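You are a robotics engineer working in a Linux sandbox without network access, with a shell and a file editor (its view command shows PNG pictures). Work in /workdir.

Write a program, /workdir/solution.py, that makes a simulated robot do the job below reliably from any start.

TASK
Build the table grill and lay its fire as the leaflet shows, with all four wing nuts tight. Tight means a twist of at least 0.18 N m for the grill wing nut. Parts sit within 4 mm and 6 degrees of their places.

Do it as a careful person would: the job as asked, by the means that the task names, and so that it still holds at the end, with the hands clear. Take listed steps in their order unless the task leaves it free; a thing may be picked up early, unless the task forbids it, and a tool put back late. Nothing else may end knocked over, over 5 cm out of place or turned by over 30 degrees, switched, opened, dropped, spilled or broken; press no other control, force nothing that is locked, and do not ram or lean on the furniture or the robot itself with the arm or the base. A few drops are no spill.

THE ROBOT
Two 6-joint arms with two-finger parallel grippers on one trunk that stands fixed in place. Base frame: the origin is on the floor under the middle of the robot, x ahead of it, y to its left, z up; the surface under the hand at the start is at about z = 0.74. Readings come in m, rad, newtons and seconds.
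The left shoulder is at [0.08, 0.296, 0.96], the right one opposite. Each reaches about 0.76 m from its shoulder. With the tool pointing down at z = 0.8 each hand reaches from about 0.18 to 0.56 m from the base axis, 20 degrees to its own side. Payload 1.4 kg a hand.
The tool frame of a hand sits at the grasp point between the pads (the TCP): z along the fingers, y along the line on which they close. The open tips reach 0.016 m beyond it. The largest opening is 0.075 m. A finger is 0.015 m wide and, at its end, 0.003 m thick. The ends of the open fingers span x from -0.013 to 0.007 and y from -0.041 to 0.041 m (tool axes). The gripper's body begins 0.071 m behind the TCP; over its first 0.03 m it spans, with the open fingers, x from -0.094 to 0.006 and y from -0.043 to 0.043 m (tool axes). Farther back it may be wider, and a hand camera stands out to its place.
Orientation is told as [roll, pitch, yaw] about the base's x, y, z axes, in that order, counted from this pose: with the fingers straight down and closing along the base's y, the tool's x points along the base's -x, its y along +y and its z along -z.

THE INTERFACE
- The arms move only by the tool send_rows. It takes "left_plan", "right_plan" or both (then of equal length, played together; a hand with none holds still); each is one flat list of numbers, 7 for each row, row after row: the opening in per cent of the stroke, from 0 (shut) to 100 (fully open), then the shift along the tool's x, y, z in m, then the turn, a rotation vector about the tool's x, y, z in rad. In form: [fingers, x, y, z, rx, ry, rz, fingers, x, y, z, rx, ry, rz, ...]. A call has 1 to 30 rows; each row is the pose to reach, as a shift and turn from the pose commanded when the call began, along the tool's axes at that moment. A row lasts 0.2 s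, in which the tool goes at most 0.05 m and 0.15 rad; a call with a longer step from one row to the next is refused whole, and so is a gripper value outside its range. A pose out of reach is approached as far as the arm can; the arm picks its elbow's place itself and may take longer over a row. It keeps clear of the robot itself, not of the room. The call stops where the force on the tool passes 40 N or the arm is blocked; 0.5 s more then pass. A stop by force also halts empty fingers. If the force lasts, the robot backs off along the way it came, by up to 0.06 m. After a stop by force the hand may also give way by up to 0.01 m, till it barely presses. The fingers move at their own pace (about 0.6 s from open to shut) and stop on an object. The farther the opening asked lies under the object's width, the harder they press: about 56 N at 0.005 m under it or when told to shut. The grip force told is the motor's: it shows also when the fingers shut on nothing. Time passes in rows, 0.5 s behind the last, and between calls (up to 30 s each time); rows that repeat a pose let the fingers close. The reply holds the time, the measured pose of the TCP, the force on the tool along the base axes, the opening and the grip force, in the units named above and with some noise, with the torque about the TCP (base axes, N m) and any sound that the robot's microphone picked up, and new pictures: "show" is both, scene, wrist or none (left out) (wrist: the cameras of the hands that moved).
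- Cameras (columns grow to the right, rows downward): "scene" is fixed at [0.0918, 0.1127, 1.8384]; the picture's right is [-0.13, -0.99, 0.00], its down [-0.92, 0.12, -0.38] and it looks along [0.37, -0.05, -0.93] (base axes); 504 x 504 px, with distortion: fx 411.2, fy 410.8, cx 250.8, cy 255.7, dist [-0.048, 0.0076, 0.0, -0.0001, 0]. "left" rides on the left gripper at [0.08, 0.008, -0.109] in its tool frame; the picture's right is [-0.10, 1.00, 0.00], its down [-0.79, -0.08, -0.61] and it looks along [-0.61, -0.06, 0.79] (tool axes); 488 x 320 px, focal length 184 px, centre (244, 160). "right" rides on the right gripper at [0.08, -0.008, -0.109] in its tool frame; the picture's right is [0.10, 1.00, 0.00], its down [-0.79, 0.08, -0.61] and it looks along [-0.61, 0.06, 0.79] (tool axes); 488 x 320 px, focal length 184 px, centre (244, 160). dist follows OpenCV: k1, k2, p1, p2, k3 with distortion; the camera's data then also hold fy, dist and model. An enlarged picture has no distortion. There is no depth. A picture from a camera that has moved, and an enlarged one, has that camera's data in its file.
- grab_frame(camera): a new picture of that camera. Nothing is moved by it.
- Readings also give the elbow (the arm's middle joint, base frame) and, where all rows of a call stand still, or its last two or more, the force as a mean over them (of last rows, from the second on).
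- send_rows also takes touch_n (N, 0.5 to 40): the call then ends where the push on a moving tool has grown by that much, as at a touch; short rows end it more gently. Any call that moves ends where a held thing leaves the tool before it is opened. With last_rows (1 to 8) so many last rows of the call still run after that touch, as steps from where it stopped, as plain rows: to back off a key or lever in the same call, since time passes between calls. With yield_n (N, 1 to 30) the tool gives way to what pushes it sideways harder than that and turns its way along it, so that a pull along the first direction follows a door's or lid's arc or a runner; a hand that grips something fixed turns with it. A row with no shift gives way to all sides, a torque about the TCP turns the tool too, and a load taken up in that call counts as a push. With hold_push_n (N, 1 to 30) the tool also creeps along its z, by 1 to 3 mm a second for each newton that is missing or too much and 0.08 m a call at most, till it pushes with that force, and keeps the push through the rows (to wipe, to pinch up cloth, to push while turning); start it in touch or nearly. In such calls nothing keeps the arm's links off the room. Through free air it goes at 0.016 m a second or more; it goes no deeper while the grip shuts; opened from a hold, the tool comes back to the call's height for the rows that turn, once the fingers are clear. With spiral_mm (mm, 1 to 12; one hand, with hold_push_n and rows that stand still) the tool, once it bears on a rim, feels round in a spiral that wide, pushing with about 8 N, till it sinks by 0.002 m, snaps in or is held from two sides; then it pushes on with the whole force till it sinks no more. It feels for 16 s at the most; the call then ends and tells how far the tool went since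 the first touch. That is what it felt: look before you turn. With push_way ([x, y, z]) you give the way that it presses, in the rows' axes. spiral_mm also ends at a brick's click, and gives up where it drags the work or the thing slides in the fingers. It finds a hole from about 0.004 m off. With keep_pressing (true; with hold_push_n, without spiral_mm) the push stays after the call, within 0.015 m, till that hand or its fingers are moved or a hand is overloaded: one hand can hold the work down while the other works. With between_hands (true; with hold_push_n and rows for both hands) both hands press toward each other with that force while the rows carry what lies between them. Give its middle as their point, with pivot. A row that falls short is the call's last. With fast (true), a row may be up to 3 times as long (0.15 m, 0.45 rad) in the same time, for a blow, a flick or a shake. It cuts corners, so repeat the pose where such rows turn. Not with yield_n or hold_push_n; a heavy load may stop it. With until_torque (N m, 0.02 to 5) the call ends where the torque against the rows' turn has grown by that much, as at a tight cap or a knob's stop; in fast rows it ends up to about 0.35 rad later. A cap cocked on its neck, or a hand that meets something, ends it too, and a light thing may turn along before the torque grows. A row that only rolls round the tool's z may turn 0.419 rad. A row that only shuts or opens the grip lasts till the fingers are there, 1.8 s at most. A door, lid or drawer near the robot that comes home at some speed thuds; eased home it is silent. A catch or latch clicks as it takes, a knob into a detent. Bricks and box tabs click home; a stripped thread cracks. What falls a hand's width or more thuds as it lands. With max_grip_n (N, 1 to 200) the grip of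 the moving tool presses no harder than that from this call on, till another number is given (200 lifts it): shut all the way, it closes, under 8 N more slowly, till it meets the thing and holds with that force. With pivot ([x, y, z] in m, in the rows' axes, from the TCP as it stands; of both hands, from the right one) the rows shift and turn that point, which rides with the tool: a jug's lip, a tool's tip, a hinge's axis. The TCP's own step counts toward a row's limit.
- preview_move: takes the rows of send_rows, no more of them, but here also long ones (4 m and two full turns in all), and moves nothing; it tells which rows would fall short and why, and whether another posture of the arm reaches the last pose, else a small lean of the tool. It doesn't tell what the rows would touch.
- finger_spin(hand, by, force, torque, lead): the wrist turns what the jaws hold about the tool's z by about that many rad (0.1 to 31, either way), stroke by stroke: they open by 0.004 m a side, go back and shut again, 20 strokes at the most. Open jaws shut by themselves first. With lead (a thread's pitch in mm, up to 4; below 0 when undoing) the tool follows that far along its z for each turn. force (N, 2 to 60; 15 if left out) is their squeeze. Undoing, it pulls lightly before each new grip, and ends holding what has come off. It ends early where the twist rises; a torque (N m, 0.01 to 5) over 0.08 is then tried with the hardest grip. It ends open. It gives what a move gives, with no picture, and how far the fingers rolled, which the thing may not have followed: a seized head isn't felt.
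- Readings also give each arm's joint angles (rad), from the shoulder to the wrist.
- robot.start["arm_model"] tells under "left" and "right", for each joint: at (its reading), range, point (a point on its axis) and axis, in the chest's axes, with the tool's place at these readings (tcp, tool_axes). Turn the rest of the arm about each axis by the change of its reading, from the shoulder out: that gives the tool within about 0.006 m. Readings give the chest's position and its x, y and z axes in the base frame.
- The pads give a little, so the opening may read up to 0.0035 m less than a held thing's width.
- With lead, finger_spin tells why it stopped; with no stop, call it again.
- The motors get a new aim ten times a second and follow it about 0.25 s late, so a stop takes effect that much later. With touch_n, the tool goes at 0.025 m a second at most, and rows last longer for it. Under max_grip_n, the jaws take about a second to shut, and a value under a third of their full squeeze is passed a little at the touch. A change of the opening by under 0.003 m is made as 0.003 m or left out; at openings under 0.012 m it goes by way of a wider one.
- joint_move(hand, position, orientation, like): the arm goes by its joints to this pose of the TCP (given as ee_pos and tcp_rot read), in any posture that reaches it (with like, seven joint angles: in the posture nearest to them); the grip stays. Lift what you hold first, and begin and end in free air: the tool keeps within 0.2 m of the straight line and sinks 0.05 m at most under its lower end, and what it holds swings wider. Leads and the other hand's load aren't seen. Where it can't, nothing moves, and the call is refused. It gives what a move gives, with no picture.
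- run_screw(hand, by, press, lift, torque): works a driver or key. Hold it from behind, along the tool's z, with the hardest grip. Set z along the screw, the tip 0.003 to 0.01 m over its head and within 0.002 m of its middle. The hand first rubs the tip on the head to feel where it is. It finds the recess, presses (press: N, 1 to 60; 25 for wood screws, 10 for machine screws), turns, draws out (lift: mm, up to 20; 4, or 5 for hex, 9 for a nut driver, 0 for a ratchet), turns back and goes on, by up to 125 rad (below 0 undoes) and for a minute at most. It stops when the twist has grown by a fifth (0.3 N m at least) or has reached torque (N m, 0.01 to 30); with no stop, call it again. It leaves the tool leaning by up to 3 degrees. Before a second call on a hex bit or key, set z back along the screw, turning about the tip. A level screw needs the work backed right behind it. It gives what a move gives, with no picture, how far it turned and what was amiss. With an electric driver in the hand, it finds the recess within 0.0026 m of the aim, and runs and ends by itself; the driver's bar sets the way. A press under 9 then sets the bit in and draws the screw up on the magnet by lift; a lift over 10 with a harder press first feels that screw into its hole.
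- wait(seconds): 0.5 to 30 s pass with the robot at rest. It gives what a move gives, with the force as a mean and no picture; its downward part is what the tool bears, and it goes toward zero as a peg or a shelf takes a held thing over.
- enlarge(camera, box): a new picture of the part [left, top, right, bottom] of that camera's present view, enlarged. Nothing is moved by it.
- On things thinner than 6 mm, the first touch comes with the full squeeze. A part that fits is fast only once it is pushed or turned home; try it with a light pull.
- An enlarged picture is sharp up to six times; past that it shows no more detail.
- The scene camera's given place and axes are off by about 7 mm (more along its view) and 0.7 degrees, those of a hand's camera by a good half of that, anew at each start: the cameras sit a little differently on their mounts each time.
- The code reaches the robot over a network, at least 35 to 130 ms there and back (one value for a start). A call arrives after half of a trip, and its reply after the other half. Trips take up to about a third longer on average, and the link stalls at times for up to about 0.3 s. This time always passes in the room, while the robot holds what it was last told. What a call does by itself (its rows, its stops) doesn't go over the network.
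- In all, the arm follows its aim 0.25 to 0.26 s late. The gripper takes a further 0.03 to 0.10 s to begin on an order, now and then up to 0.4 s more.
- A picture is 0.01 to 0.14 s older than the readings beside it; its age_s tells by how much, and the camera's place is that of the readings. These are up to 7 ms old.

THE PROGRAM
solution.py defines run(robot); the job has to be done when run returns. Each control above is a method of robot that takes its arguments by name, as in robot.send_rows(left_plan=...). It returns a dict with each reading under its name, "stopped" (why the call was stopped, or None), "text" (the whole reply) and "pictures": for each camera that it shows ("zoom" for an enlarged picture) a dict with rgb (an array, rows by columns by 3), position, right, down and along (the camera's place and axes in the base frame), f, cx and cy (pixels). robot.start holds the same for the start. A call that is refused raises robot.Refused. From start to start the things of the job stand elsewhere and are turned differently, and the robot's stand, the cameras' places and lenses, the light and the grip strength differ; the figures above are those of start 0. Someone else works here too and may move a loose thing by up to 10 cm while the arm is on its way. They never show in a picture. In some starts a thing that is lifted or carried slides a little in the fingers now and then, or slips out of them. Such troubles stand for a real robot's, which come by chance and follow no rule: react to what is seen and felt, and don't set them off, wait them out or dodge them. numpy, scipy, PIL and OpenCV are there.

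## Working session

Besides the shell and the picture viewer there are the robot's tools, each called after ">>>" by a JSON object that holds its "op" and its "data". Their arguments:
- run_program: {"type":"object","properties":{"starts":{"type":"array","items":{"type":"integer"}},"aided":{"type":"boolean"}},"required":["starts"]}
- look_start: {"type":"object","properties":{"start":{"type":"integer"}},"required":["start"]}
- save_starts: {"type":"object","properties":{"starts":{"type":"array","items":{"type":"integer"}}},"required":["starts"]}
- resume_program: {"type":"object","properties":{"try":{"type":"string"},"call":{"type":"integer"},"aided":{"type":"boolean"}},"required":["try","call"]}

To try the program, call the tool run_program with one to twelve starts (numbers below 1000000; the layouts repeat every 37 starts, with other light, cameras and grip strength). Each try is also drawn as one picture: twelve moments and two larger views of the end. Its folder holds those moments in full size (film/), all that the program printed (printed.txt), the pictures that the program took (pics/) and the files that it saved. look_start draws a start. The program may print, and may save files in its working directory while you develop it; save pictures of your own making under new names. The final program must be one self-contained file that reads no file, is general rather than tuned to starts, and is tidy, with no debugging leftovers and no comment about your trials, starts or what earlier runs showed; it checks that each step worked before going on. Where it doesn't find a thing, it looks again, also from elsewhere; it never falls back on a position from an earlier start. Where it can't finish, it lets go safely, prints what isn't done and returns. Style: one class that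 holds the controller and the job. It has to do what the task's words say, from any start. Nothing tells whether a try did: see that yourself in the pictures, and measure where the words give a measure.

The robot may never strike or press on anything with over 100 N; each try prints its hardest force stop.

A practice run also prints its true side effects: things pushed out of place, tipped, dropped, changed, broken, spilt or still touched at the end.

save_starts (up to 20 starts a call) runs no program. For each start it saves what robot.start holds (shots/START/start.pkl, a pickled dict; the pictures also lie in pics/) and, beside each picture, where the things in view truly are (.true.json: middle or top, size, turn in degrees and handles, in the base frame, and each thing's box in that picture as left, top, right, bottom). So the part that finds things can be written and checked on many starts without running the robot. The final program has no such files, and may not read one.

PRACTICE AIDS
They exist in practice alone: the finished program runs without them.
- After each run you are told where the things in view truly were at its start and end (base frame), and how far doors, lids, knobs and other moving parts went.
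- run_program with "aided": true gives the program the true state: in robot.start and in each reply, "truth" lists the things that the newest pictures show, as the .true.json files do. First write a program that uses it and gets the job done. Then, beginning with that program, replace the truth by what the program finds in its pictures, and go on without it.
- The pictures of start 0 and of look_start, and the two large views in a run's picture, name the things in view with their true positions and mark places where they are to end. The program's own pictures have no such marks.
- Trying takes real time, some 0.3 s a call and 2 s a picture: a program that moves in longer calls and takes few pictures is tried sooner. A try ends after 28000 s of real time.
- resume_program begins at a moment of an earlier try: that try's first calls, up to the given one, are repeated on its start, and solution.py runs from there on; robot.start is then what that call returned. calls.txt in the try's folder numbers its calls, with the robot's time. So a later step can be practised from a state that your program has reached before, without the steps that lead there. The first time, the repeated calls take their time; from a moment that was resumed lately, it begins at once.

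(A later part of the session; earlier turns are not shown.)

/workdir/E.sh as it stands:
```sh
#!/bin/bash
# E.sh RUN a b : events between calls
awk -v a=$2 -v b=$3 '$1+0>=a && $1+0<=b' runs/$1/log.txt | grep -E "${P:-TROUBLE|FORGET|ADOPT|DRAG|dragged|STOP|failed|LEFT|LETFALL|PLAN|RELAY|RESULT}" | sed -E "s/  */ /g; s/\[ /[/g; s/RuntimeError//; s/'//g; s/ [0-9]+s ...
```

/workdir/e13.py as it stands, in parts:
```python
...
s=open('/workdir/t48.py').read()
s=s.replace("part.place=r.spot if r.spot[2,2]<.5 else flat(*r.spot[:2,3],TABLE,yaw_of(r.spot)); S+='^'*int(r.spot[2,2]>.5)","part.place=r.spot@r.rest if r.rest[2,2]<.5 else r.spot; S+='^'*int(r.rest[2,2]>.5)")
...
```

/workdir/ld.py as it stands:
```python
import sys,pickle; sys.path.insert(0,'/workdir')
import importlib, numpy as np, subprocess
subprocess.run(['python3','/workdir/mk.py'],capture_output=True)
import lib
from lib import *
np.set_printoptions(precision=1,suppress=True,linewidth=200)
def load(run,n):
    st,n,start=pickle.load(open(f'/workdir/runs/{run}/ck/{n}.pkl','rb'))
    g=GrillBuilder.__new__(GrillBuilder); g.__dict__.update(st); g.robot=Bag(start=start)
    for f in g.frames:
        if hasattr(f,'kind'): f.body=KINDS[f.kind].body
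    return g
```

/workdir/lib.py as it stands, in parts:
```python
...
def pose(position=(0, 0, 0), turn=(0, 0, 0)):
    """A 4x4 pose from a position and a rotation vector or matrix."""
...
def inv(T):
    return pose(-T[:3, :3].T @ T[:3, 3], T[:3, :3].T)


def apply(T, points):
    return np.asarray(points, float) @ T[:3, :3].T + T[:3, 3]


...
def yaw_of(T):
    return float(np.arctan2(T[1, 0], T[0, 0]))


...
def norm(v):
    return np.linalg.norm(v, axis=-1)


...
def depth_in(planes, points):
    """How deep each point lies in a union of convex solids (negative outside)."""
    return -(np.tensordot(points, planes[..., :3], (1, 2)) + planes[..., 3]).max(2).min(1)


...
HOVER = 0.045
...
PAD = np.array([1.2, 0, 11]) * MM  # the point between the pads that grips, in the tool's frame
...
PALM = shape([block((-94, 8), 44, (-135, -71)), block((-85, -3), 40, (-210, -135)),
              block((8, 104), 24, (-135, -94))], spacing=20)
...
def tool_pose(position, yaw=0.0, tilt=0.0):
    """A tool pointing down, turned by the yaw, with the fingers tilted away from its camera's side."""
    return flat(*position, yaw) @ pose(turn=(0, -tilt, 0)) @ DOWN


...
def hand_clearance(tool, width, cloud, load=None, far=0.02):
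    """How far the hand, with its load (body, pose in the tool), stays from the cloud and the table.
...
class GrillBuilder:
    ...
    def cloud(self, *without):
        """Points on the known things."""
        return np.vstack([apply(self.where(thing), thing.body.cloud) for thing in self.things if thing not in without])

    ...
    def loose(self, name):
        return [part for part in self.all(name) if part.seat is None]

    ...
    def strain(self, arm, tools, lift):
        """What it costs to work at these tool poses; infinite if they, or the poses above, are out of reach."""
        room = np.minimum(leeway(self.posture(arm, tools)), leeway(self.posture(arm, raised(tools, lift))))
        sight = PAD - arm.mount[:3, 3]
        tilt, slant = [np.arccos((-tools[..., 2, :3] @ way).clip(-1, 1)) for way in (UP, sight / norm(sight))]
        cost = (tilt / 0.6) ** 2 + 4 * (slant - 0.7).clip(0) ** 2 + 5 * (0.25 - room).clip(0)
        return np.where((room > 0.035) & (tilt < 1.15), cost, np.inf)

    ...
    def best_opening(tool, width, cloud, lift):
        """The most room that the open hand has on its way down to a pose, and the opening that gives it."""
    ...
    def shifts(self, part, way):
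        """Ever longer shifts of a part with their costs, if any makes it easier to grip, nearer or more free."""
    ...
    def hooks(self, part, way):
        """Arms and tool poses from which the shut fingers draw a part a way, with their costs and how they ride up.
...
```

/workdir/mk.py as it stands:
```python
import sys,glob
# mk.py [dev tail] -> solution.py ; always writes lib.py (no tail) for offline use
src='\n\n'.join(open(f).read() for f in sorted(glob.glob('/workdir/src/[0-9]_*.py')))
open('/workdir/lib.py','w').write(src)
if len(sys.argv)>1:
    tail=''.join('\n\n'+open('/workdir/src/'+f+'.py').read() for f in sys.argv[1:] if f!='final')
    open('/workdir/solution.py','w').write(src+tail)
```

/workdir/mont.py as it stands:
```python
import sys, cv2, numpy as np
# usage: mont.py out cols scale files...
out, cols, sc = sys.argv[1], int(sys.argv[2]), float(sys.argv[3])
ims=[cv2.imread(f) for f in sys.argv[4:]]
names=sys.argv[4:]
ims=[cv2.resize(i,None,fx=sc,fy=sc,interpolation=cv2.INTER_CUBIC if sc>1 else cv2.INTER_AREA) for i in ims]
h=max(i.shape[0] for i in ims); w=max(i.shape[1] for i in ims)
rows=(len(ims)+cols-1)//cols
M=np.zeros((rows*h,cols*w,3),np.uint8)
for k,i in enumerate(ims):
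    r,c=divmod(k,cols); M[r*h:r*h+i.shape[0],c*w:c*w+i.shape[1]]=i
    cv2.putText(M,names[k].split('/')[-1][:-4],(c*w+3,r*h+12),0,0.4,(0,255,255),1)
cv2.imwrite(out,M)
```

```bash
cd /workdir; export P="TROUBLE|ADOPT|DRAG|dragged|STOP|failed|LETFALL|FORGET"; N=26 W=90 ./E.sh 058_start9 100 2400 | grep -v "(fell)"; echo;  P="$P|PLAN" N=34 W=100 ./E.sh 058_start5 60 1500 | grep -v "(fell)" | grep -v "PLAN leg"; r=runs/058_start20; python3 mont.py v/b.jpg 3 0.6 $r/o/1188.jpg $r/o/1454.jpg $r/o/2051.jpg
```

```text
132 LETFALL leg 19 mid [481 276 788] on plate [143 -48]
132 FORGET leg 19 [481 276 788]
141 ADOPT leg [481 277 739] up 1.00 
418 LETFALL handle 23 top [400 61 855] on plate [-81 0.2]
418 FORGET handle 23 [400 61 855]
466 ADOPT handle [329 215 740] up 1.00 
470 FORGET handle 35 [330 204 740]
470 TROUBLE handle (the handle is not where it was) [mount, take, take, approach]
521 ADOPT handle [400 62 811] up 1.00 lodged
613 FORGET handle 24 [211 3.8 781]
613 TROUBLE handle (the handle slipped out of the fingers) [mount, take, take, withdraw, m
622 ADOPT handle [213 -3.6 740] up 1.00 
697 FORGET nut 31 [383 339 740]
697 TROUBLE nut (the nut is not where it was) [mount, take, take, approach]
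705 ADOPT nut [382 340 740] up 1.00 
716 LETFALL nut 30 mid [475 455 838] on plate [319 -16]
716 FORGET nut 30 [475 455 838]
725 ADOPT nut [531 483 752] up -0.60 
830 FORGET nut 39 [531 483 752]
830 TROUBLE nut (the nut is not where it was) [take, take, approach]
1163 TROUBLE nut (the nut is not found) []
1497 TROUBLE nut (the nut is not found) []
1831 TROUBLE nut (the nut is not found) []

67 ADOPT lighter [443 -147 740] up 1.00 
73 ADOPT leg stand [479 120 742] up 1.00 
85 ADOPT log [224 -285 738] up 1.00 
97 ADOPT rack [359 -244 739] up 1.00 
97 ADOPT handle [188 -99 739] up 1.00 
110 ADOPT nut [334 208 740] up 1.00 
116 ADOPT handle [179 96 740] up 1.00 
116 ADOPT nut [166 260 739] up 1.00 
116 PLAN pan 14 left cost 0.0 seat [0. 0.] pad [0. 39 12] tilt 0 L 0.00 from [254 328]
135 LETFALL pan 14 top [334 66 789] on plate [-31 8.7]
135 FORGET pan 14 [334 66 789]
149 ADOPT pan [658 -194 756] up -1.00 
149 FORGET pan 34 [659 -194 756]
149 TROUBLE pan (no grip brings the pan to its place) [give_up_on]
196 ADOPT pan [356 -5.5 802] up -0.89 lodged
196 FORGET pan 35 [362 -5.5 812]
196 TROUBLE pan (no grip brings the pan to its place) [give_up_on]
242 ADOPT pan [337 68 750] up 1.00 lodged
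242 PLAN pan 36 left cost 0.0 seat [0. 0.] pad [0. -39 12] tilt -1 L 0.00 from [337 68]
285 DRAG handle 30 right [189 -100] by [30 -73] at [-21 41 16] lean 23 p 3
301 ADOPT handle [219 -174 740] up 1.00 
301 dragged [(array([29.9, -74]), -1)]
301 DRAG handle 32 left [178 96] by [46 -19] at [-5.1 0.3 16] lean 23 p 6
317 ADOPT handle [198 85 740] up 1.00 
317 dragged [(array([19.7, -10]), 0)]
317 DRAG handle 38 right [198 85] by [27 11] at [-22 -1.6 16] lean 23 p 5
335 ADOPT handle [227 98 740] up 1.00 
335 dragged [(array([29 , 13]), -2)]
351 LETFALL leg 25 top [402 -46 853] on plate [83 74]
351 FORGET leg 25 [402 -46 853]
361 ADOPT leg [453 -34 748] up 0.00 
```

```bash
cd /workdir; r=runs/058_start20; q=runs/058_start9; python3 mont.py v/b.jpg 3 0.8 $r/o/1188.jpg $q/o/0697.jpg $q/o/0830.jpg; P=see N=9 W=70 ./E.sh 058_start9 690 697;  P=see N=9 W=70 ./E.sh 058_start9 822 830; P="TROUBLE|ADOPT|DRAG|dragged|STOP|failed|LETFALL" N=12 W=100 ./E.sh 058_start5 500 1800;  P="TROUBLE|ADOPT|DRAG|dragged|STOP|failed|LETFALL" N=24 W=80 ./E.sh 058_start19 200 3400
```

```text
694 see plate 10 0.68 1745 [0.7 0.7 0.8 1. 0.9 2. ] m1.3
694 see handle 37 0.77 187 [0.2 0.1 0.7 7.9 1.9 -0.1] m0.8
697 see nut 31 0.45 154 [-1.1 -0.1 0.1 -0.2 1.3 4.4] m0.6
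822 see nut 29 0.77 92 [0. 0.1 -0. -0.1 0.4 -0.5] m0.2
822 see plate 10 0.62 1266 [0.8 -0.9 -0.2 -0.6 1.7 4.2] m1.6
822 see leg 20 0.00 0 [0. 0. 0. 0. 0. 0.] m0.0
827 see plate 10 0.70 1311 [-0. 0.8 -0.1 1. 1.5 -2.7] m1.3
827 see nut 29 0.73 89 [0.3 0.4 -0.1 -0. 1.8 2. ] m0.4
830 see nut 39 0.30 120 [3.4 -3.4 -1.6 5.9 6.9 -2.5] m1.2
770 LETFALL nut 19 mid [368 323 823] on plate [-286 48]
771 TROUBLE nut (fell) [mount, set_in]
779 ADOPT nut [368 325 740] up 1.00 
889 TROUBLE nut (no grip brings the nut to its place) [give_up_on]
914 ADOPT nut [166 260 740] up 1.00 
914 TROUBLE nut (no grip brings the nut to its place) [give_up_on]
1148 ADOPT nut [165 259 739] up 1.00 
1148 TROUBLE nut (no grip brings the nut to its place) [give_up_on]
1173 ADOPT nut [166 260 740] up 1.00 
1173 TROUBLE nut (no grip brings the nut to its place) [give_up_on]
1407 ADOPT nut [164 259 739] up 1.00 
1407 TROUBLE nut (no grip brings the nut to its place) [give_up_on]
211 LETFALL pan 13 top [379 203 788] on plate [-22 12]
212 TROUBLE pan (fell) [mount, set_in]
227 ADOPT pan [705 303 756] up -1.00 
227 TROUBLE pan (no grip brings the pan to its place) [give_up_on]
383 ADOPT pan [405 166 782] up -1.00 lodged
383 TROUBLE pan (no grip brings the pan to its place) [give_up_on]
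551 ADOPT pan [405 170 773] up -0.97 lodged
551 TROUBLE pan (no grip brings the pan to its place) [give_up_on]
719 ADOPT pan [402 195 767] up -0.99 lodged
719 TROUBLE pan (no grip brings the pan to its place) [give_up_on]
770 ADOPT pan [400 205 776] up -0.96 lodged
770 TROUBLE pan (no grip brings the pan to its place) [give_up_on]
1028 ADOPT pan [378 205 750] up 1.00 lodged
1143 LETFALL leg 15 top [453 106 857] on plate [84 71]
1144 TROUBLE leg (fell) [mount, set_in]
1152 ADOPT leg [464 120 747] up 0.00 
1741 LETFALL nut 20 mid [478 262 809] on plate [-67 119]
1742 TROUBLE nut (fell) [mount, set_in]
1750 ADOPT nut [476 236 752] up -0.60 
1859 DRAG nut 42 left [476 235] by [0. 80] at [-13 10 3.6] lean 0 p 0
1862 dragged []
1862 TROUBLE nut (the nut is not where it was) [drag, drag, approach]
1944 ADOPT lighter [270 -204 740] up 1.00 
2185 TROUBLE nut (the nut is not found) []
```

View /workdir/v/b.jpg

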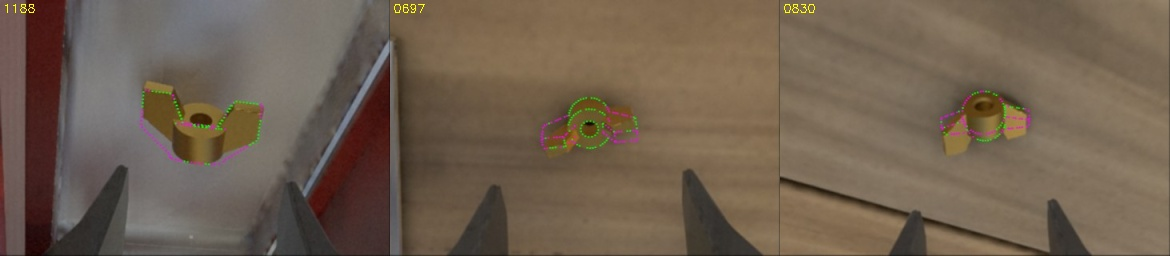

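```bash
cd /workdir; cat > t54.py <<'EOF'
from ld import *
g=load('058_start5',914); nut=g.loose('nut')[0]; print(nut.place[:3,3]*1000,np.degrees(yaw_of(nut.place)))
others=g.cloud(nut); c=apply(nut.place,(0,0,.008))
for arm in g.arms:
  S=arm.name+' '
  for yaw in np.arange(-180,180,15):
    ok=[]
    for tilt in np.arange(-60,61,7.5):
        T=tool_pose(c,np.radians(yaw),np.radians(tilt))@pose(-PAD); s=g.strain(arm,T[None],HOVER)[0]
        if s<99: ok.append((tilt,g.best_opening(T,.016,others,HOVER)[0]*1000))
    if ok: b=max(ok,key=lambda o:o[1]); S+='%d:[%d..%d] t%d r%.0f | '%(yaw,ok[0][0],ok[-1][0],*b)
  print(S)
EOF
timeout 200 python3 t54.py
```

```text
[165.9 260.2 740. ] 51.24692931438756
left -180:[-52..-52] t-52 r-34 | -165:[-60..-37] t-37 r-34 | -150:[-60..-30] t-30 r-31 | -135:[-60..7] t-15 r-20 | -120:[-60..22] t-30 r-15 | -105:[-60..30] t-45 r-25 | -90:[-60..37] t7 r-33 | -75:[-60..45] t-45 r-25 | -60:[-60..7] t-30 r-15 | -45:[-60..7] t-30 r-13 | -30:[-60..7] t-37 r-9 | -15:[-60..7] t-37 r-5 | 0:[-60..7] t-37 r-5 | 15:[-60..7] t-37 r-5 | 30:[-60..7] t-37 r-5 | 45:[-60..37] t-37 r-10 | 60:[-60..30] t-37 r-13 | 75:[-60..22] t-45 r-24 | 90:[-60..15] t7 r-33 | 105:[-60..-30] t-37 r-26 | 120:[-60..-37] t-37 r-21 | 135:[-60..-52] t-52 r-32 | 150:[-60..-52] t-52 r-35 | 
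right -165:[-60..-22] t-37 r-34 | 15:[45..60] t60 r-33 | 30:[30..60] t45 r-24 | 45:[30..60] t52 r-21 | 60:[22..60] t52 r-23 | 75:[22..60] t60 r-31 | 90:[22..60] t22 r-35 | 105:[22..60] t60 r-31 | 120:[30..60] t52 r-23 | 135:[30..60] t52 r-19 | 150:[60..60] t60 r-29 | 
```

```bash
cd /workdir; cat > t54.py <<'EOF'
from ld import *
g=load('058_start5',914); nut=g.loose('nut')[0]; g.tried=[]
others=g.cloud(nut); c=apply(nut.place,(0,0,.008))
for tilt in (-34,-37.5,-41,-43,-45):
    T=tool_pose(c,0,np.radians(tilt))@pose(-PAD); P=apply(inv(T),others); P=P[norm(P)<.25]; d=-depth_in(PALM.planes,P); i=d.argmin()
    print(tilt,'%.1f'%(hand_clearance(T,.024,others)*1000),'palm %.1f'%(d[i]*1000),P[i]*1000,apply(T,P[i])*1000,'table %.1f'%(hand_clearance(T,.024,others[:0])*1000))
way=np.array([1.,0,0]); print([(round(c,1),s[0]) for c,s in g.shifts(nut,way)])
H=g.hooks(nut,way); print(len(H),sorted([(round(hand_clearance(t,0,others)*1000),round(c,1),a.name,round(r,1),round(np.degrees(np.arccos(-t[2,2])))) for c,a,t,r in H])[-6:])
EOF
timeout 200 python3 t54.py
```

```text
-34 -1.8 palm 2.2 [ 70.5 -25.3 -91.8] [166.  234.9 872. ] table 0.9
-37.5 -5.1 palm 6.6 [ 76.6 -25.3 -87.4] [166.  234.9 872. ] table -5.1
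-41 -11.6 palm 11.4 [ 82.5 -33.3 -82.6] [166.  226.9 872. ] table -11.6
-43 -15.3 palm 14.3 [ 85.7 -33.3 -79.7] [166.  226.9 872. ] table -15.3
-45 -19.0 palm 17.3 [ 88.8 -41.2 -76.7] [166. 219. 872.] table -19.0
[(np.float64(inf), np.float64(0.0)), (np.float64(14.7), np.float64(0.01)), (np.float64(13.6), np.float64(0.02)), (np.float64(12.4), np.float64(0.03)), (np.float64(6.4), np.float64(0.04)), (np.float64(4.7), np.float64(0.05)), (np.float64(3.5), np.float64(0.06)), (np.float64(2.4), np.float64(0.07)), (np.float64(0.5), np.float64(0.08))]
380 [(-2, np.float64(5.8), 'left', np.float64(1.0), 52), (-2, np.float64(5.8), 'left', np.float64(1.0), 52), (-1, np.float64(5.4), 'left', np.float64(1.0), 34), (0, np.float64(5.5), 'left', np.float64(1.0), 40), (0, np.float64(6.3), 'left', np.float64(1.0), 63), (0, np.float64(6.4), 'left', np.float64(1.0), 63)]
```

```bash
cd /workdir; ls; wc -l src/*; cat mk.py; cat ed.py
```

```text
C.sh
E.sh
L.sh
__pycache__
b1.py
b2.py
b3.py
b4.py
b5.py
b6.py
b7.py
bench.py
cal0.pkl
cal2.pkl
cal4.pkl
cal5.pkl
cand
closeups.py
cu.pkl
dev.py
dev2.py
e1.py
e10.py
e11.py
e12.py
e13.py
e14.py
e15.py
e2.py
e3.py
e4.py
e5.py
e6.py
e7.py
e8.py
e9.py
ed.py
ev.sh
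geo.py
kin.py
lay
ld.py
lg.sh
lib.py
mk.py
mont.py
parfit.py
parts.py
pics
plan.pkl
runs
shots
solution.py
src
start0
t1.py
t10.py
t11.py
t12.py
t13.py
t14.py
t15.py
t16.py
t17.py
t18.py
t19.py
t2.py
t20.py
t21.py
t22.py
t23.py
t24.py
t25.py
t26.py
t27.py
t28.py
t29.py
t3.py
t30.py
t31.py
t32.py
t33.py
t34.py
t35.py
t4.py
t40.py
t41.py
t42.py
t43.py
t44.py
t45.py
t46.py
t47.py
t48.py
t49.py
t5.py
t50.py
t51.py
t52.py
t53.py
t54.py
t6.py
t7.py
t8.py
t9.py
v
viz.py
   191 src/1_geometry.py
   145 src/2_parts.py
   313 src/3_vision.py
   192 src/4_arm.py
   405 src/5_job.py
   184 src/6_find.py
   259 src/7_plan.py
   511 src/8_work.py
   137 src/dev_base.py
     5 src/dev_cal.py
     4 src/dev_show.py
    23 src/dev_x1.py
    23 src/dev_x10.py
    29 src/dev_x11.py
    21 src/dev_x12.py
    19 src/dev_x13.py
    21 src/dev_x14.py
    19 src/dev_x2.py
     3 src/dev_x3.py
    20 src/dev_x4.py
    18 src/dev_x5.py
    15 src/dev_x6.py
    27 src/dev_x7.py
     3 src/dev_x8.py
    12 src/dev_x9.py
  2599 total
import sys,glob
# mk.py [dev tail] -> solution.py ; always writes lib.py (no tail) for offline use
src='\n\n'.join(open(f).read() for f in sorted(glob.glob('/workdir/src/[0-9]_*.py')))
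open('/workdir/lib.py','w').write(src)
if len(sys.argv)>1:
    tail=''.join('\n\n'+open('/workdir/src/'+f+'.py').read() for f in sys.argv[1:] if f!='final')
    open('/workdir/solution.py','w').write(src+tail)
def sub(f,a,b,n=1):
    s=open('/workdir/src/'+f).read(); assert s.count(a)>=1,(f,a); open('/workdir/src/'+f,'w').write(s.replace(a,b,n))
def cut(f,a,b,new):
    s=open('/workdir/src/'+f).read(); i=s.index(a); j=s.index(b,i) if b else len(s); open('/workdir/src/'+f,'w').write(s[:i]+new+s[j:])
```

```bash
cd /workdir; cat src/1_geometry.py src/2_parts.py
```

```text
"""Builds the table grill and lays its fire.

Every part has a small solid model. The cameras find the parts by fitting the models' edges, and one Kalman
filter holds the parts' poses together with the errors of the arms and the cameras. Each part is then taken
with a grip that is free of collisions at both ends, steered over its seat by sight, set in and checked.
"""
from contextlib import suppress
from functools import cache
from itertools import islice, product
from types import SimpleNamespace as Bag

import cv2
import numpy as np
from scipy.linalg import block_diag
from scipy.spatial import ConvexHull
from scipy.spatial.transform import Rotation

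MM = 0.001
PI = np.pi
TABLE = 0.74
UP = np.array([0.0, 0.0, 1.0])


# ---------------------------------------------------------------- poses

def pose(position=(0, 0, 0), turn=(0, 0, 0)):
    """A 4x4 pose from a position and a rotation vector or matrix."""
    T = np.eye(4)
    turn = np.asarray(turn, float)
    T[:3, :3] = turn if turn.ndim == 2 else cv2.Rodrigues(turn)[0]
    T[:3, 3] = position
    return T


def flat(x, y, z, yaw=0.0):
    return pose((x, y, z), (0, 0, yaw))


def inv(T):
    return pose(-T[:3, :3].T @ T[:3, 3], T[:3, :3].T)


def apply(T, points):
    return np.asarray(points, float) @ T[:3, :3].T + T[:3, 3]


def rotvec(T):
    return Rotation.from_matrix(T[:3, :3]).as_rotvec()


def step(v):
    """The pose of a shift and turn given as six numbers."""
    return pose(v[:3], v[3:])


def unstep(T):
    return np.r_[T[:3, 3], rotvec(T)]


def carry(T):
    """The 6x6 matrix that turns a small step of a frame at T into the same step of the outer frame."""
    R = T[:3, :3]
    return np.block([[R, np.cross(T[:3, 3], R.T).T], [np.zeros((3, 3)), R]])


def raised(T, height):
    return flat(0, 0, height) @ T


def yaw_of(T):
    return float(np.arctan2(T[1, 0], T[0, 0]))


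def wrap(angle, period=2 * PI):
    return (angle + period / 2) % period - period / 2


def norm(v):
    return np.linalg.norm(v, axis=-1)


def spread_of(shift, turn):
    """Six standard deviations from shifts in mm and turns in mrad, each one number or three."""
    return np.r_[np.broadcast_to(shift, 3), np.broadcast_to(turn, 3)] * MM


# ---------------------------------------------------------------- solids

def prism(outline, low, high, axis=2):
    """Corners (mm) of a convex outline drawn out along an axis."""
    outline = np.asarray(outline, float)
    return np.vstack([np.insert(outline, axis, end, axis=1) for end in (low, high)])


def block(x, y, z):
    """Corners of a box; a single number stands for the span from minus to plus that."""
    x, y, z = [(-s, s) if np.isscalar(s) else s for s in (x, y, z)]
    return prism([(a, b) for a in x for b in y], *z)


def ring(radius, centre=(0, 0), sides=16):
    angles = np.arange(sides) * 2 * PI / sides
    return np.c_[np.cos(angles), np.sin(angles)] * radius + centre


def mirrored(solids, *axes):
    for axis in axes:
        solids = solids + [s * np.where(np.arange(3) == axis, -1, 1) for s in solids]
    return solids


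def walls(half_x, half_y, thick, z, centre=(0, 0)):
    """Four walls round a rectangle with these inner half sizes."""
    sides = mirrored([block((half_x, half_x + thick), half_y + thick, z)], 0)
    sides += mirrored([block(half_x, (half_y, half_y + thick), z)], 1)
    return [s + (*centre, 0) for s in sides]


def depth_in(planes, points):
    """How deep each point lies in a union of convex solids (negative outside)."""
    return -(np.tensordot(points, planes[..., :3], (1, 2)) + planes[..., 3]).max(2).min(1)


def shape(solids, holes=(), spacing=1.5):
    """Half-spaces, points along the real edges and inner points of a union of convex solids.

    A hole is (x, y, z, radius): a circle drawn on a face that looks up.
    """
    faces, edges = [], []
    for corners in solids:
        hull = ConvexHull(corners * MM)
        faces.append(np.unique(hull.equations.round(7), axis=0))
        for i, neighbours in enumerate(hull.neighbors):
            for k, j in enumerate(neighbours):
                first, second = hull.equations[i, :3], hull.equations[j, :3]
                if i < j and first @ second < 0.9999:
                    edges.append((*hull.points[np.delete(hull.simplices[i], k)], first, second))
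    most = max(len(f) for f in faces)
    planes = np.array([f[np.arange(most) % len(f)] for f in faces])
    solid_edges = len(edges)
    for x, y, z, radius in holes:
        rim = np.insert(ring(radius, (x, y)), 2, z, axis=1) * MM
        for a, b in zip(rim, np.roll(rim, 1, 0)):
            inward = np.array([x, y, z]) * MM - (a + b) / 2
            edges.append((a, b, UP, inward / norm(inward)))
    start, end, first, second = np.array(edges).transpose(1, 0, 2)
    length = norm(end - start)
    count = np.maximum(1, (length / (spacing * MM)).round()).astype(int)
    edge = np.repeat(np.arange(len(edges)), count)
    along = np.concatenate([(np.arange(n) + 0.5) / n for n in count])
    points = start[edge] + along[:, None] * (end - start)[edge]
    tangent, first, second = ((end - start) / length[:, None])[edge], first[edge], second[edge]
    # Where solids adjoin, an edge that has matter on half or all of its round is a seam.
    side = np.cross(tangent, first)
    filled = sum(depth_in(planes, points + 0.0002 * (np.cos(a) * first + np.sin(a) * side)) > 0
                 for a in (np.arange(8) + 0.5) * PI / 4)
    soft = (first * second).sum(1) > 0.8
    alone = depth_in(planes, points + 0.0002 * (first + second)) < 0
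    keep = (edge >= solid_edges) | (alone & (soft | (filled != 4)))
    corners = np.vstack(solids) * MM
    low, high = corners.min(0), corners.max(0)
    inner = np.random.default_rng(0).uniform(low, high, (3000, 3))
    inner = np.r_[inner, low + high - inner]
    inner = inner[depth_in(planes, inner) > 0]
    cloud = points[np.unique((points / 0.003).round(), axis=0, return_index=True)[1]]
    return Bag(planes=planes, points=points[keep], tangent=tangent[keep], first=first[keep], second=second[keep],
               soft=soft[keep], span=(length / count)[edge][keep], low=low, high=high, cloud=cloud,
               solids=[s * MM for s in solids], box=block(*zip(low, high)), inner=inner[:40], centre=inner.mean(0))


def clearance(body, points, far=0.03):
    """How far the nearest of the points (in the body's frame) lies outside the body, at most far."""
    near = points[((points > body.low - far) & (points < body.high + far)).all(1)]
    return min(far, -depth_in(body.planes, near).max()) if len(near) else far


def hidden(body, eye, points, margin=-0.00015):
    """Which points the body, grown by the margin, hides from the eye (all in its frame)."""
    rays = (points - eye).astype(np.float32)
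    result = np.zeros(len(points), bool)
    with np.errstate(divide="ignore", invalid="ignore"):
        ends = np.sort([(body.low - 0.004 - eye) / rays, (body.high + 0.004 - eye) / rays], axis=0)
        near = np.flatnonzero(ends[0].max(1) < np.minimum(ends[1].min(1), 1))
        if not len(near):
            return result
        rate = np.tensordot(body.planes[..., :3].astype(np.float32), rays[near], (2, 1))
        meet = (margin - body.planes[..., 3] - body.planes[..., :3] @ eye)[..., None].astype(np.float32) / rate
    enter = np.where(rate < 0, meet, 0).max(1)
    leave = np.where(rate >= 0, meet, 1).min(1)
    result[near] = (enter < np.minimum(leave, 1)).any(0)
    return result
# ---------------------------------------------------------------- the parts (mm, origin at the middle of the foot)

CORNERS = [(100, 55), (100, -55), (-100, 55), (-100, -55)]
PLATE = ([block(120, 75, (2, 6))] + walls(76.8, 41.8, 2.4, (6, 10.2))
         + mirrored(walls(8.6, 8.6, 2.7, (6, 24), CORNERS[0]), 0, 1))
PAN_RIMS = [[(70 + r, 0), *ring(r, (70, 35), 12)[:4], (0, 35 + r)] for r in (5, 3.5)]
PAN = [block(73.5, 38.5, (0, 2))] + mirrored(
    [prism([rim[k + i] for rim in PAN_RIMS for i in (0, 1)], 0, 16) for k in range(5)], 0, 1)
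LEG = [block(8, 8, (0, 62)), np.r_[prism(ring(3), 62, 89), prism(ring(2), 89, 90)]]
STUD_TIP = (0, 0, 0.088)
POCKETS = mirrored([block((31.5, 34.5), (50, 54), (20, 45)), block((55.5, 58.5), (50, 54), (20, 45)),
                    block((31.5, 58.5), (54, 57), (20, 45))], 0)
BOWL = (walls(82, 47, 3, (0, 45)) + mirrored([block(82, (39, 47), (0, 3))], 1)
        + mirrored([block((85, 115), 68, (42, 45))], 0) + POCKETS)
HANDLE = [block(11, 70, (0, 14))]
NUT = [prism(ring(8), 0, 10)] + mirrored([prism([(5, 1), (8, 1), (17, 8), (17, 18), (9, 18), (5, 10)], -2, 2, 1)], 0)
GRATE = (mirrored([block((76, 80), 45.5, (0, 5))], 0) + mirrored([block(76, (41.5, 45.5), (0, 5))], 1)
         + [block(76, (y - 3.4, y + 3.4), (0, 5)) for y in range(-33, 34, 11)]
         + mirrored([block((x - 1.25, x + 1.25), (12, 28.4), (5, 15)) for x in (17.2, 34.8, 69.5)], 0, 1))
LOG = [prism(ring(16, (0, 13.86), 6), -25, 25, 1)]
LIGHTER = [np.r_[prism(ring(9, sides=24), 2.4, 27.6), prism(ring(8, sides=24), 0, 30)]]
RACK = ([prism(ring(1.5, (k * 9.8, 6.3), 12), -49.5, 49.5, 1) for k in range(-8, 9)]
        + mirrored([block(80, (42.4, 45.6), (0, 4.6))], 1)
        + mirrored([prism(ring(2.5, (68.4, 34.3), 12), -19, 19, 1)], 0)
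        + mirrored([prism(ring(2.5, (68.4, 22), 12), 6.3, 31.3)], 0, 1))
SHIELD = ([prism([(s * x, z) for s in (1, -1) for x, z in ((70, 20), (70, 62), (55, 78))], -1.5, 1.5, 1)]
          + mirrored([block((35, 55), 1.5, (0, 20))], 0))
LEG_STAND = [block(88, 17.5, (0, 24))]
SHIELD_STAND = [block(65, 17.5, (0, 24))]
LEAFLET = [prism([(15 * k + x, 25.6 * k + z) for k in (strip, strip + 1) for x, z in ((0, 2), (3, 0))], -209, 209, 1)
           for strip in range(10)]
TRUNK = ([block((60, 166), 430, (z, z + 12)) for z in range(776, 872, 12)]
         + mirrored([prism(ring(72, (60, 300), 8), z, z + 30) for z in range(880, 1000, 30)], 1))

# Colours as log(R/G), log(G/B), log(G), less those of the table top: the mean, then the scatter.
STEEL = (-0.16, -0.23, 0.35), (0.06, 0.1, 0.7)
IRON = (-0.14, -0.23, -1.0), (0.08, 0.12, 0.6)
PAPER = (-0.14, -0.14, 0.5), (0.1, 0.14, 0.8)
RED = (0.7, -0.08, -0.85), (0.3, 0.18, 0.8)
BEECH = (0.09, 0.15, 0.0), (0.055, 0.085, 0.65)
WOOL = (0.03, 0.27, 0.07), (0.055, 0.11, 0.65)
BRASS = (0.13, 0.6, -0.15), (0.13, 0.28, 0.8)


def kind(solids, colour, period=PI, holes=(), spacing=1.5, bars=None, load=None, faces=1, **more):
    """A kind of thing; it is the same when turned by the period about z, or rolled about y to one of so many faces.

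    Bars is a box that holds a row of like edges, which count less since one is easily taken for the next.
    A stand is known by its load.
    """
    body = looks = shape(solids, holes, spacing)
    if bars is not None:
        body.span[((body.points > bars.min(0) * MM) & (body.points < bars.max(0) * MM)).all(1)] *= 0.15
    if load:
        loaded = [solid + place for place in load[2] for solid in load[1]]
        looks, inner = shape(solids + loaded), shape(loaded).inner
        looks.inner = inner[inner[:, 2] > body.high[2]]
    handling = {"play": 1.2, "push": 9, "squeeze": 200, "toll": 8, "guided": True, "grips": [], "aslant": [], **more}
    middle = body.box.mean(0)
    rolls = [pose(middle, (0, 2 * PI * face / faces, 0)) @ pose(-middle) for face in range(faces)]
    return Bag(body=body, looks=looks, colour=np.array(colour), period=period, rolls=rolls, load=load, **handling)


# Seats are places on the foot plate. Lead is how far over its seat a part first meets what guides it, play how
# well it is lined up there, and push how much deeper it is then aimed; guided parts cannot end off their seats.
# A grip is the point between the pads, the angle of the line they close on, the width there and a cost;
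# those listed as aslant may lean across the part, at a toll for each rad, since the pads square it up.
KINDS = {
    "trunk": kind(TRUNK, IRON, spacing=8),
    "plate": kind(PLATE, STEEL),
    "leaflet": kind(LEAFLET, PAPER, 2 * PI, spacing=4),
    "leg stand": kind(LEG_STAND, IRON, load=("leg", LEG, [(x, 0, 4) for x in (-66, -22, 22, 66)])),
    "shield stand": kind(SHIELD_STAND, IRON, load=("shield", SHIELD, [(0, 0, 4)])),
    "pan": kind(PAN, STEEL, seats=[(0, 0, 6)], lead=4.2,
                grips=[(x, y, 12, PI / 2, 1.5, abs(x) / 60) for x in (0, 30, -30, 55, -55) for y in (39.25, -39.25)]
                + [(x, 0, 12, 0, 1.5, 1) for x in (74.25, -74.25)]),
    "leg": kind(LEG, IRON, PI / 2, seats=[(*corner, 6) for corner in CORNERS], lead=18, play=0.6,
                grips=[(0, 0, z, angle, 16, abs(z - 44) / 40) for angle in (0, PI / 2) for z in (44, 53)]),
    "bowl": kind(BOWL, RED, 2 * PI, [(*corner, 45, 4) for corner in CORNERS], seats=[(0, 0, 26)], lead=28, push=20,
                 aslant=[(x, y, 28, PI / 2, 3, abs(x) / 30) for x in (0, 18, -18, 40, -40, 65, -65)
                         for y in (48.5, -48.5)]),
    "handle": kind(HANDLE, BEECH, PI, [(0, y, 14, 3.8) for y in (55, -55)], seats=[(100, 0, 71), (-100, 0, 71)],
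                   lead=25, play=0.9, faces=2,
                   grips=[(0, y, 9, 0, 22, abs(y) / 40) for y in (0, 22, -22)],
                   aslant=[(0, y, 11, 0, 22, 3 + abs(y) / 40) for y in (0, 25, -25)]),
    "nut": kind(NUT, BRASS, PI, [(0, 0, 10, 3.3)], 1.0, seats=[(*corner, 85) for corner in CORNERS], lead=11, play=0.6,
                grips=[(0, 0, 8, PI / 2, 16, 0), (0, 0, 12, 0, 34, 0.8), (0, 0, 8.5, 0, 34, 2)]),
    "grate": kind(GRATE, IRON, bars=block(75, 43, (-1, 5.1)), seats=[(0, 0, 29)], lead=42, play=0.9, push=6,
                  grips=[(x, y, 12.3, 0, 37, abs(x) / 25) for x in (0, 52.15, -52.15) for y in (18, -18)]),
    "log": kind(LOG, IRON, seats=[(x, 0, 34) for x in (0, 52, -52)], lead=10, squeeze=25, guided=False, faces=6,
                grips=[(0, 0, 15, PI / 2, 50, 0), (0, 0, 13, 0, 32, 2)]),
    "lighter": kind(LIGHTER, WOOL, PI / 12, spacing=1.0, seats=[(26, 0, 34), (-26, 0, 34)], lead=20, squeeze=20,
                    push=18, guided=False, grips=[(0, 0, 24, angle, 18, 0) for angle in np.arange(12) * PI / 12]),
    "rack": kind(RACK, STEEL, seats=[(0, 0, 66.2)], lead=5,
                 grips=[(x, y, 18, *way) for x in (68.4, -68.4)
                        for y, *way in ((0, PI / 2, 49, 0), (22, 0, 5, 0.5), (-22, 0, 5, 0.5))]),
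    "shield": kind(SHIELD, IRON, seats=[(0, 52, 51)], lead=20, play=0.6, toll=25,
                   grips=[(x, 0, 62, PI / 2, 3, (x / 25) ** 2) for x in (0, 20, -20, 40, -40)],
                   aslant=[(x, 0, 75, PI / 2, 3, 2 + (x / 12) ** 2) for x in (0, 12, -12, 24, -24)]),
}
ORDER = ["pan", "leg", "bowl", "handle", "nut", "grate", "log", "lighter", "rack", "shield"]
THREAD = 0.006  # how far over its seat a nut meets the thread, whose pitch is 1 mm
TURNS = 38  # rad from there till it is tight
NUT_GRIP = (0, 0, 0.0105)
TIGHT = 0.38  # N m as read, with the wrist's friction


def turns_of(name, place):
    """A pose in all the turns about its z that come to the same for a kind of part; a nut may have any."""
    period = PI / 12 if name == "nut" else KINDS[name].period
    return [place @ flat(0, 0, 0, turn) for turn in np.arange(0, 6.2, period)]


def grounded(body, turn):
    """The pose in which a body with this turn stands on the ground, its centre over the origin."""
    T = pose(turn=turn) @ pose(-body.centre)
    return raised(T, -apply(T, np.vstack(body.solids))[:, 2].min())


def leaning(body, rest):
    """A pose on the way from upright to a rest, from which a body safely tips back upright."""
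    poses = [grounded(body, share * rotvec(rest)) for share in np.arange(0, 1, 0.02)]
    return raised(poses[int(0.65 * np.argmax(np.diff([apply(T, body.centre)[2] for T in poses]) < 0))], 0.003)


@cache
def rests_of(name):
    """The different poses in which a kind of part can lie on the table, the upright one first."""
    this = KINDS[name]
    planes = ConvexHull(np.vstack(this.body.solids) - this.body.centre).equations
    normals, depths = planes[:, :3], -planes[:, 3]
    stable = (normals * depths[:, None] @ normals.T - depths).max(1) < 0.00002
    ways = np.random.default_rng(0).normal(size=(2000, 3))
    shares = np.bincount((ways @ normals.T / depths * stable).argmax(1), minlength=len(depths)) / len(ways)
    found = {}
    for normal, depth, share in zip(normals, depths, shares):
        level = next((level for level in found if abs(level - depth) < 0.0005), depth)
        if share:
            found.setdefault(level, [0, normal])[0] += share
    rests = [] if name == "shield" else [np.eye(4)]
    for share, normal in sorted(found.values(), key=lambda rest: -rest[0])[:3]:
        rest = grounded(this.body, Rotation.align_vectors([-UP], [normal])[0].as_matrix())
        if share > 0.12 and max((rest @ roll)[2, 2] for roll in this.rolls) < 0.99:
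            rests.append(rest)
    return rests
```

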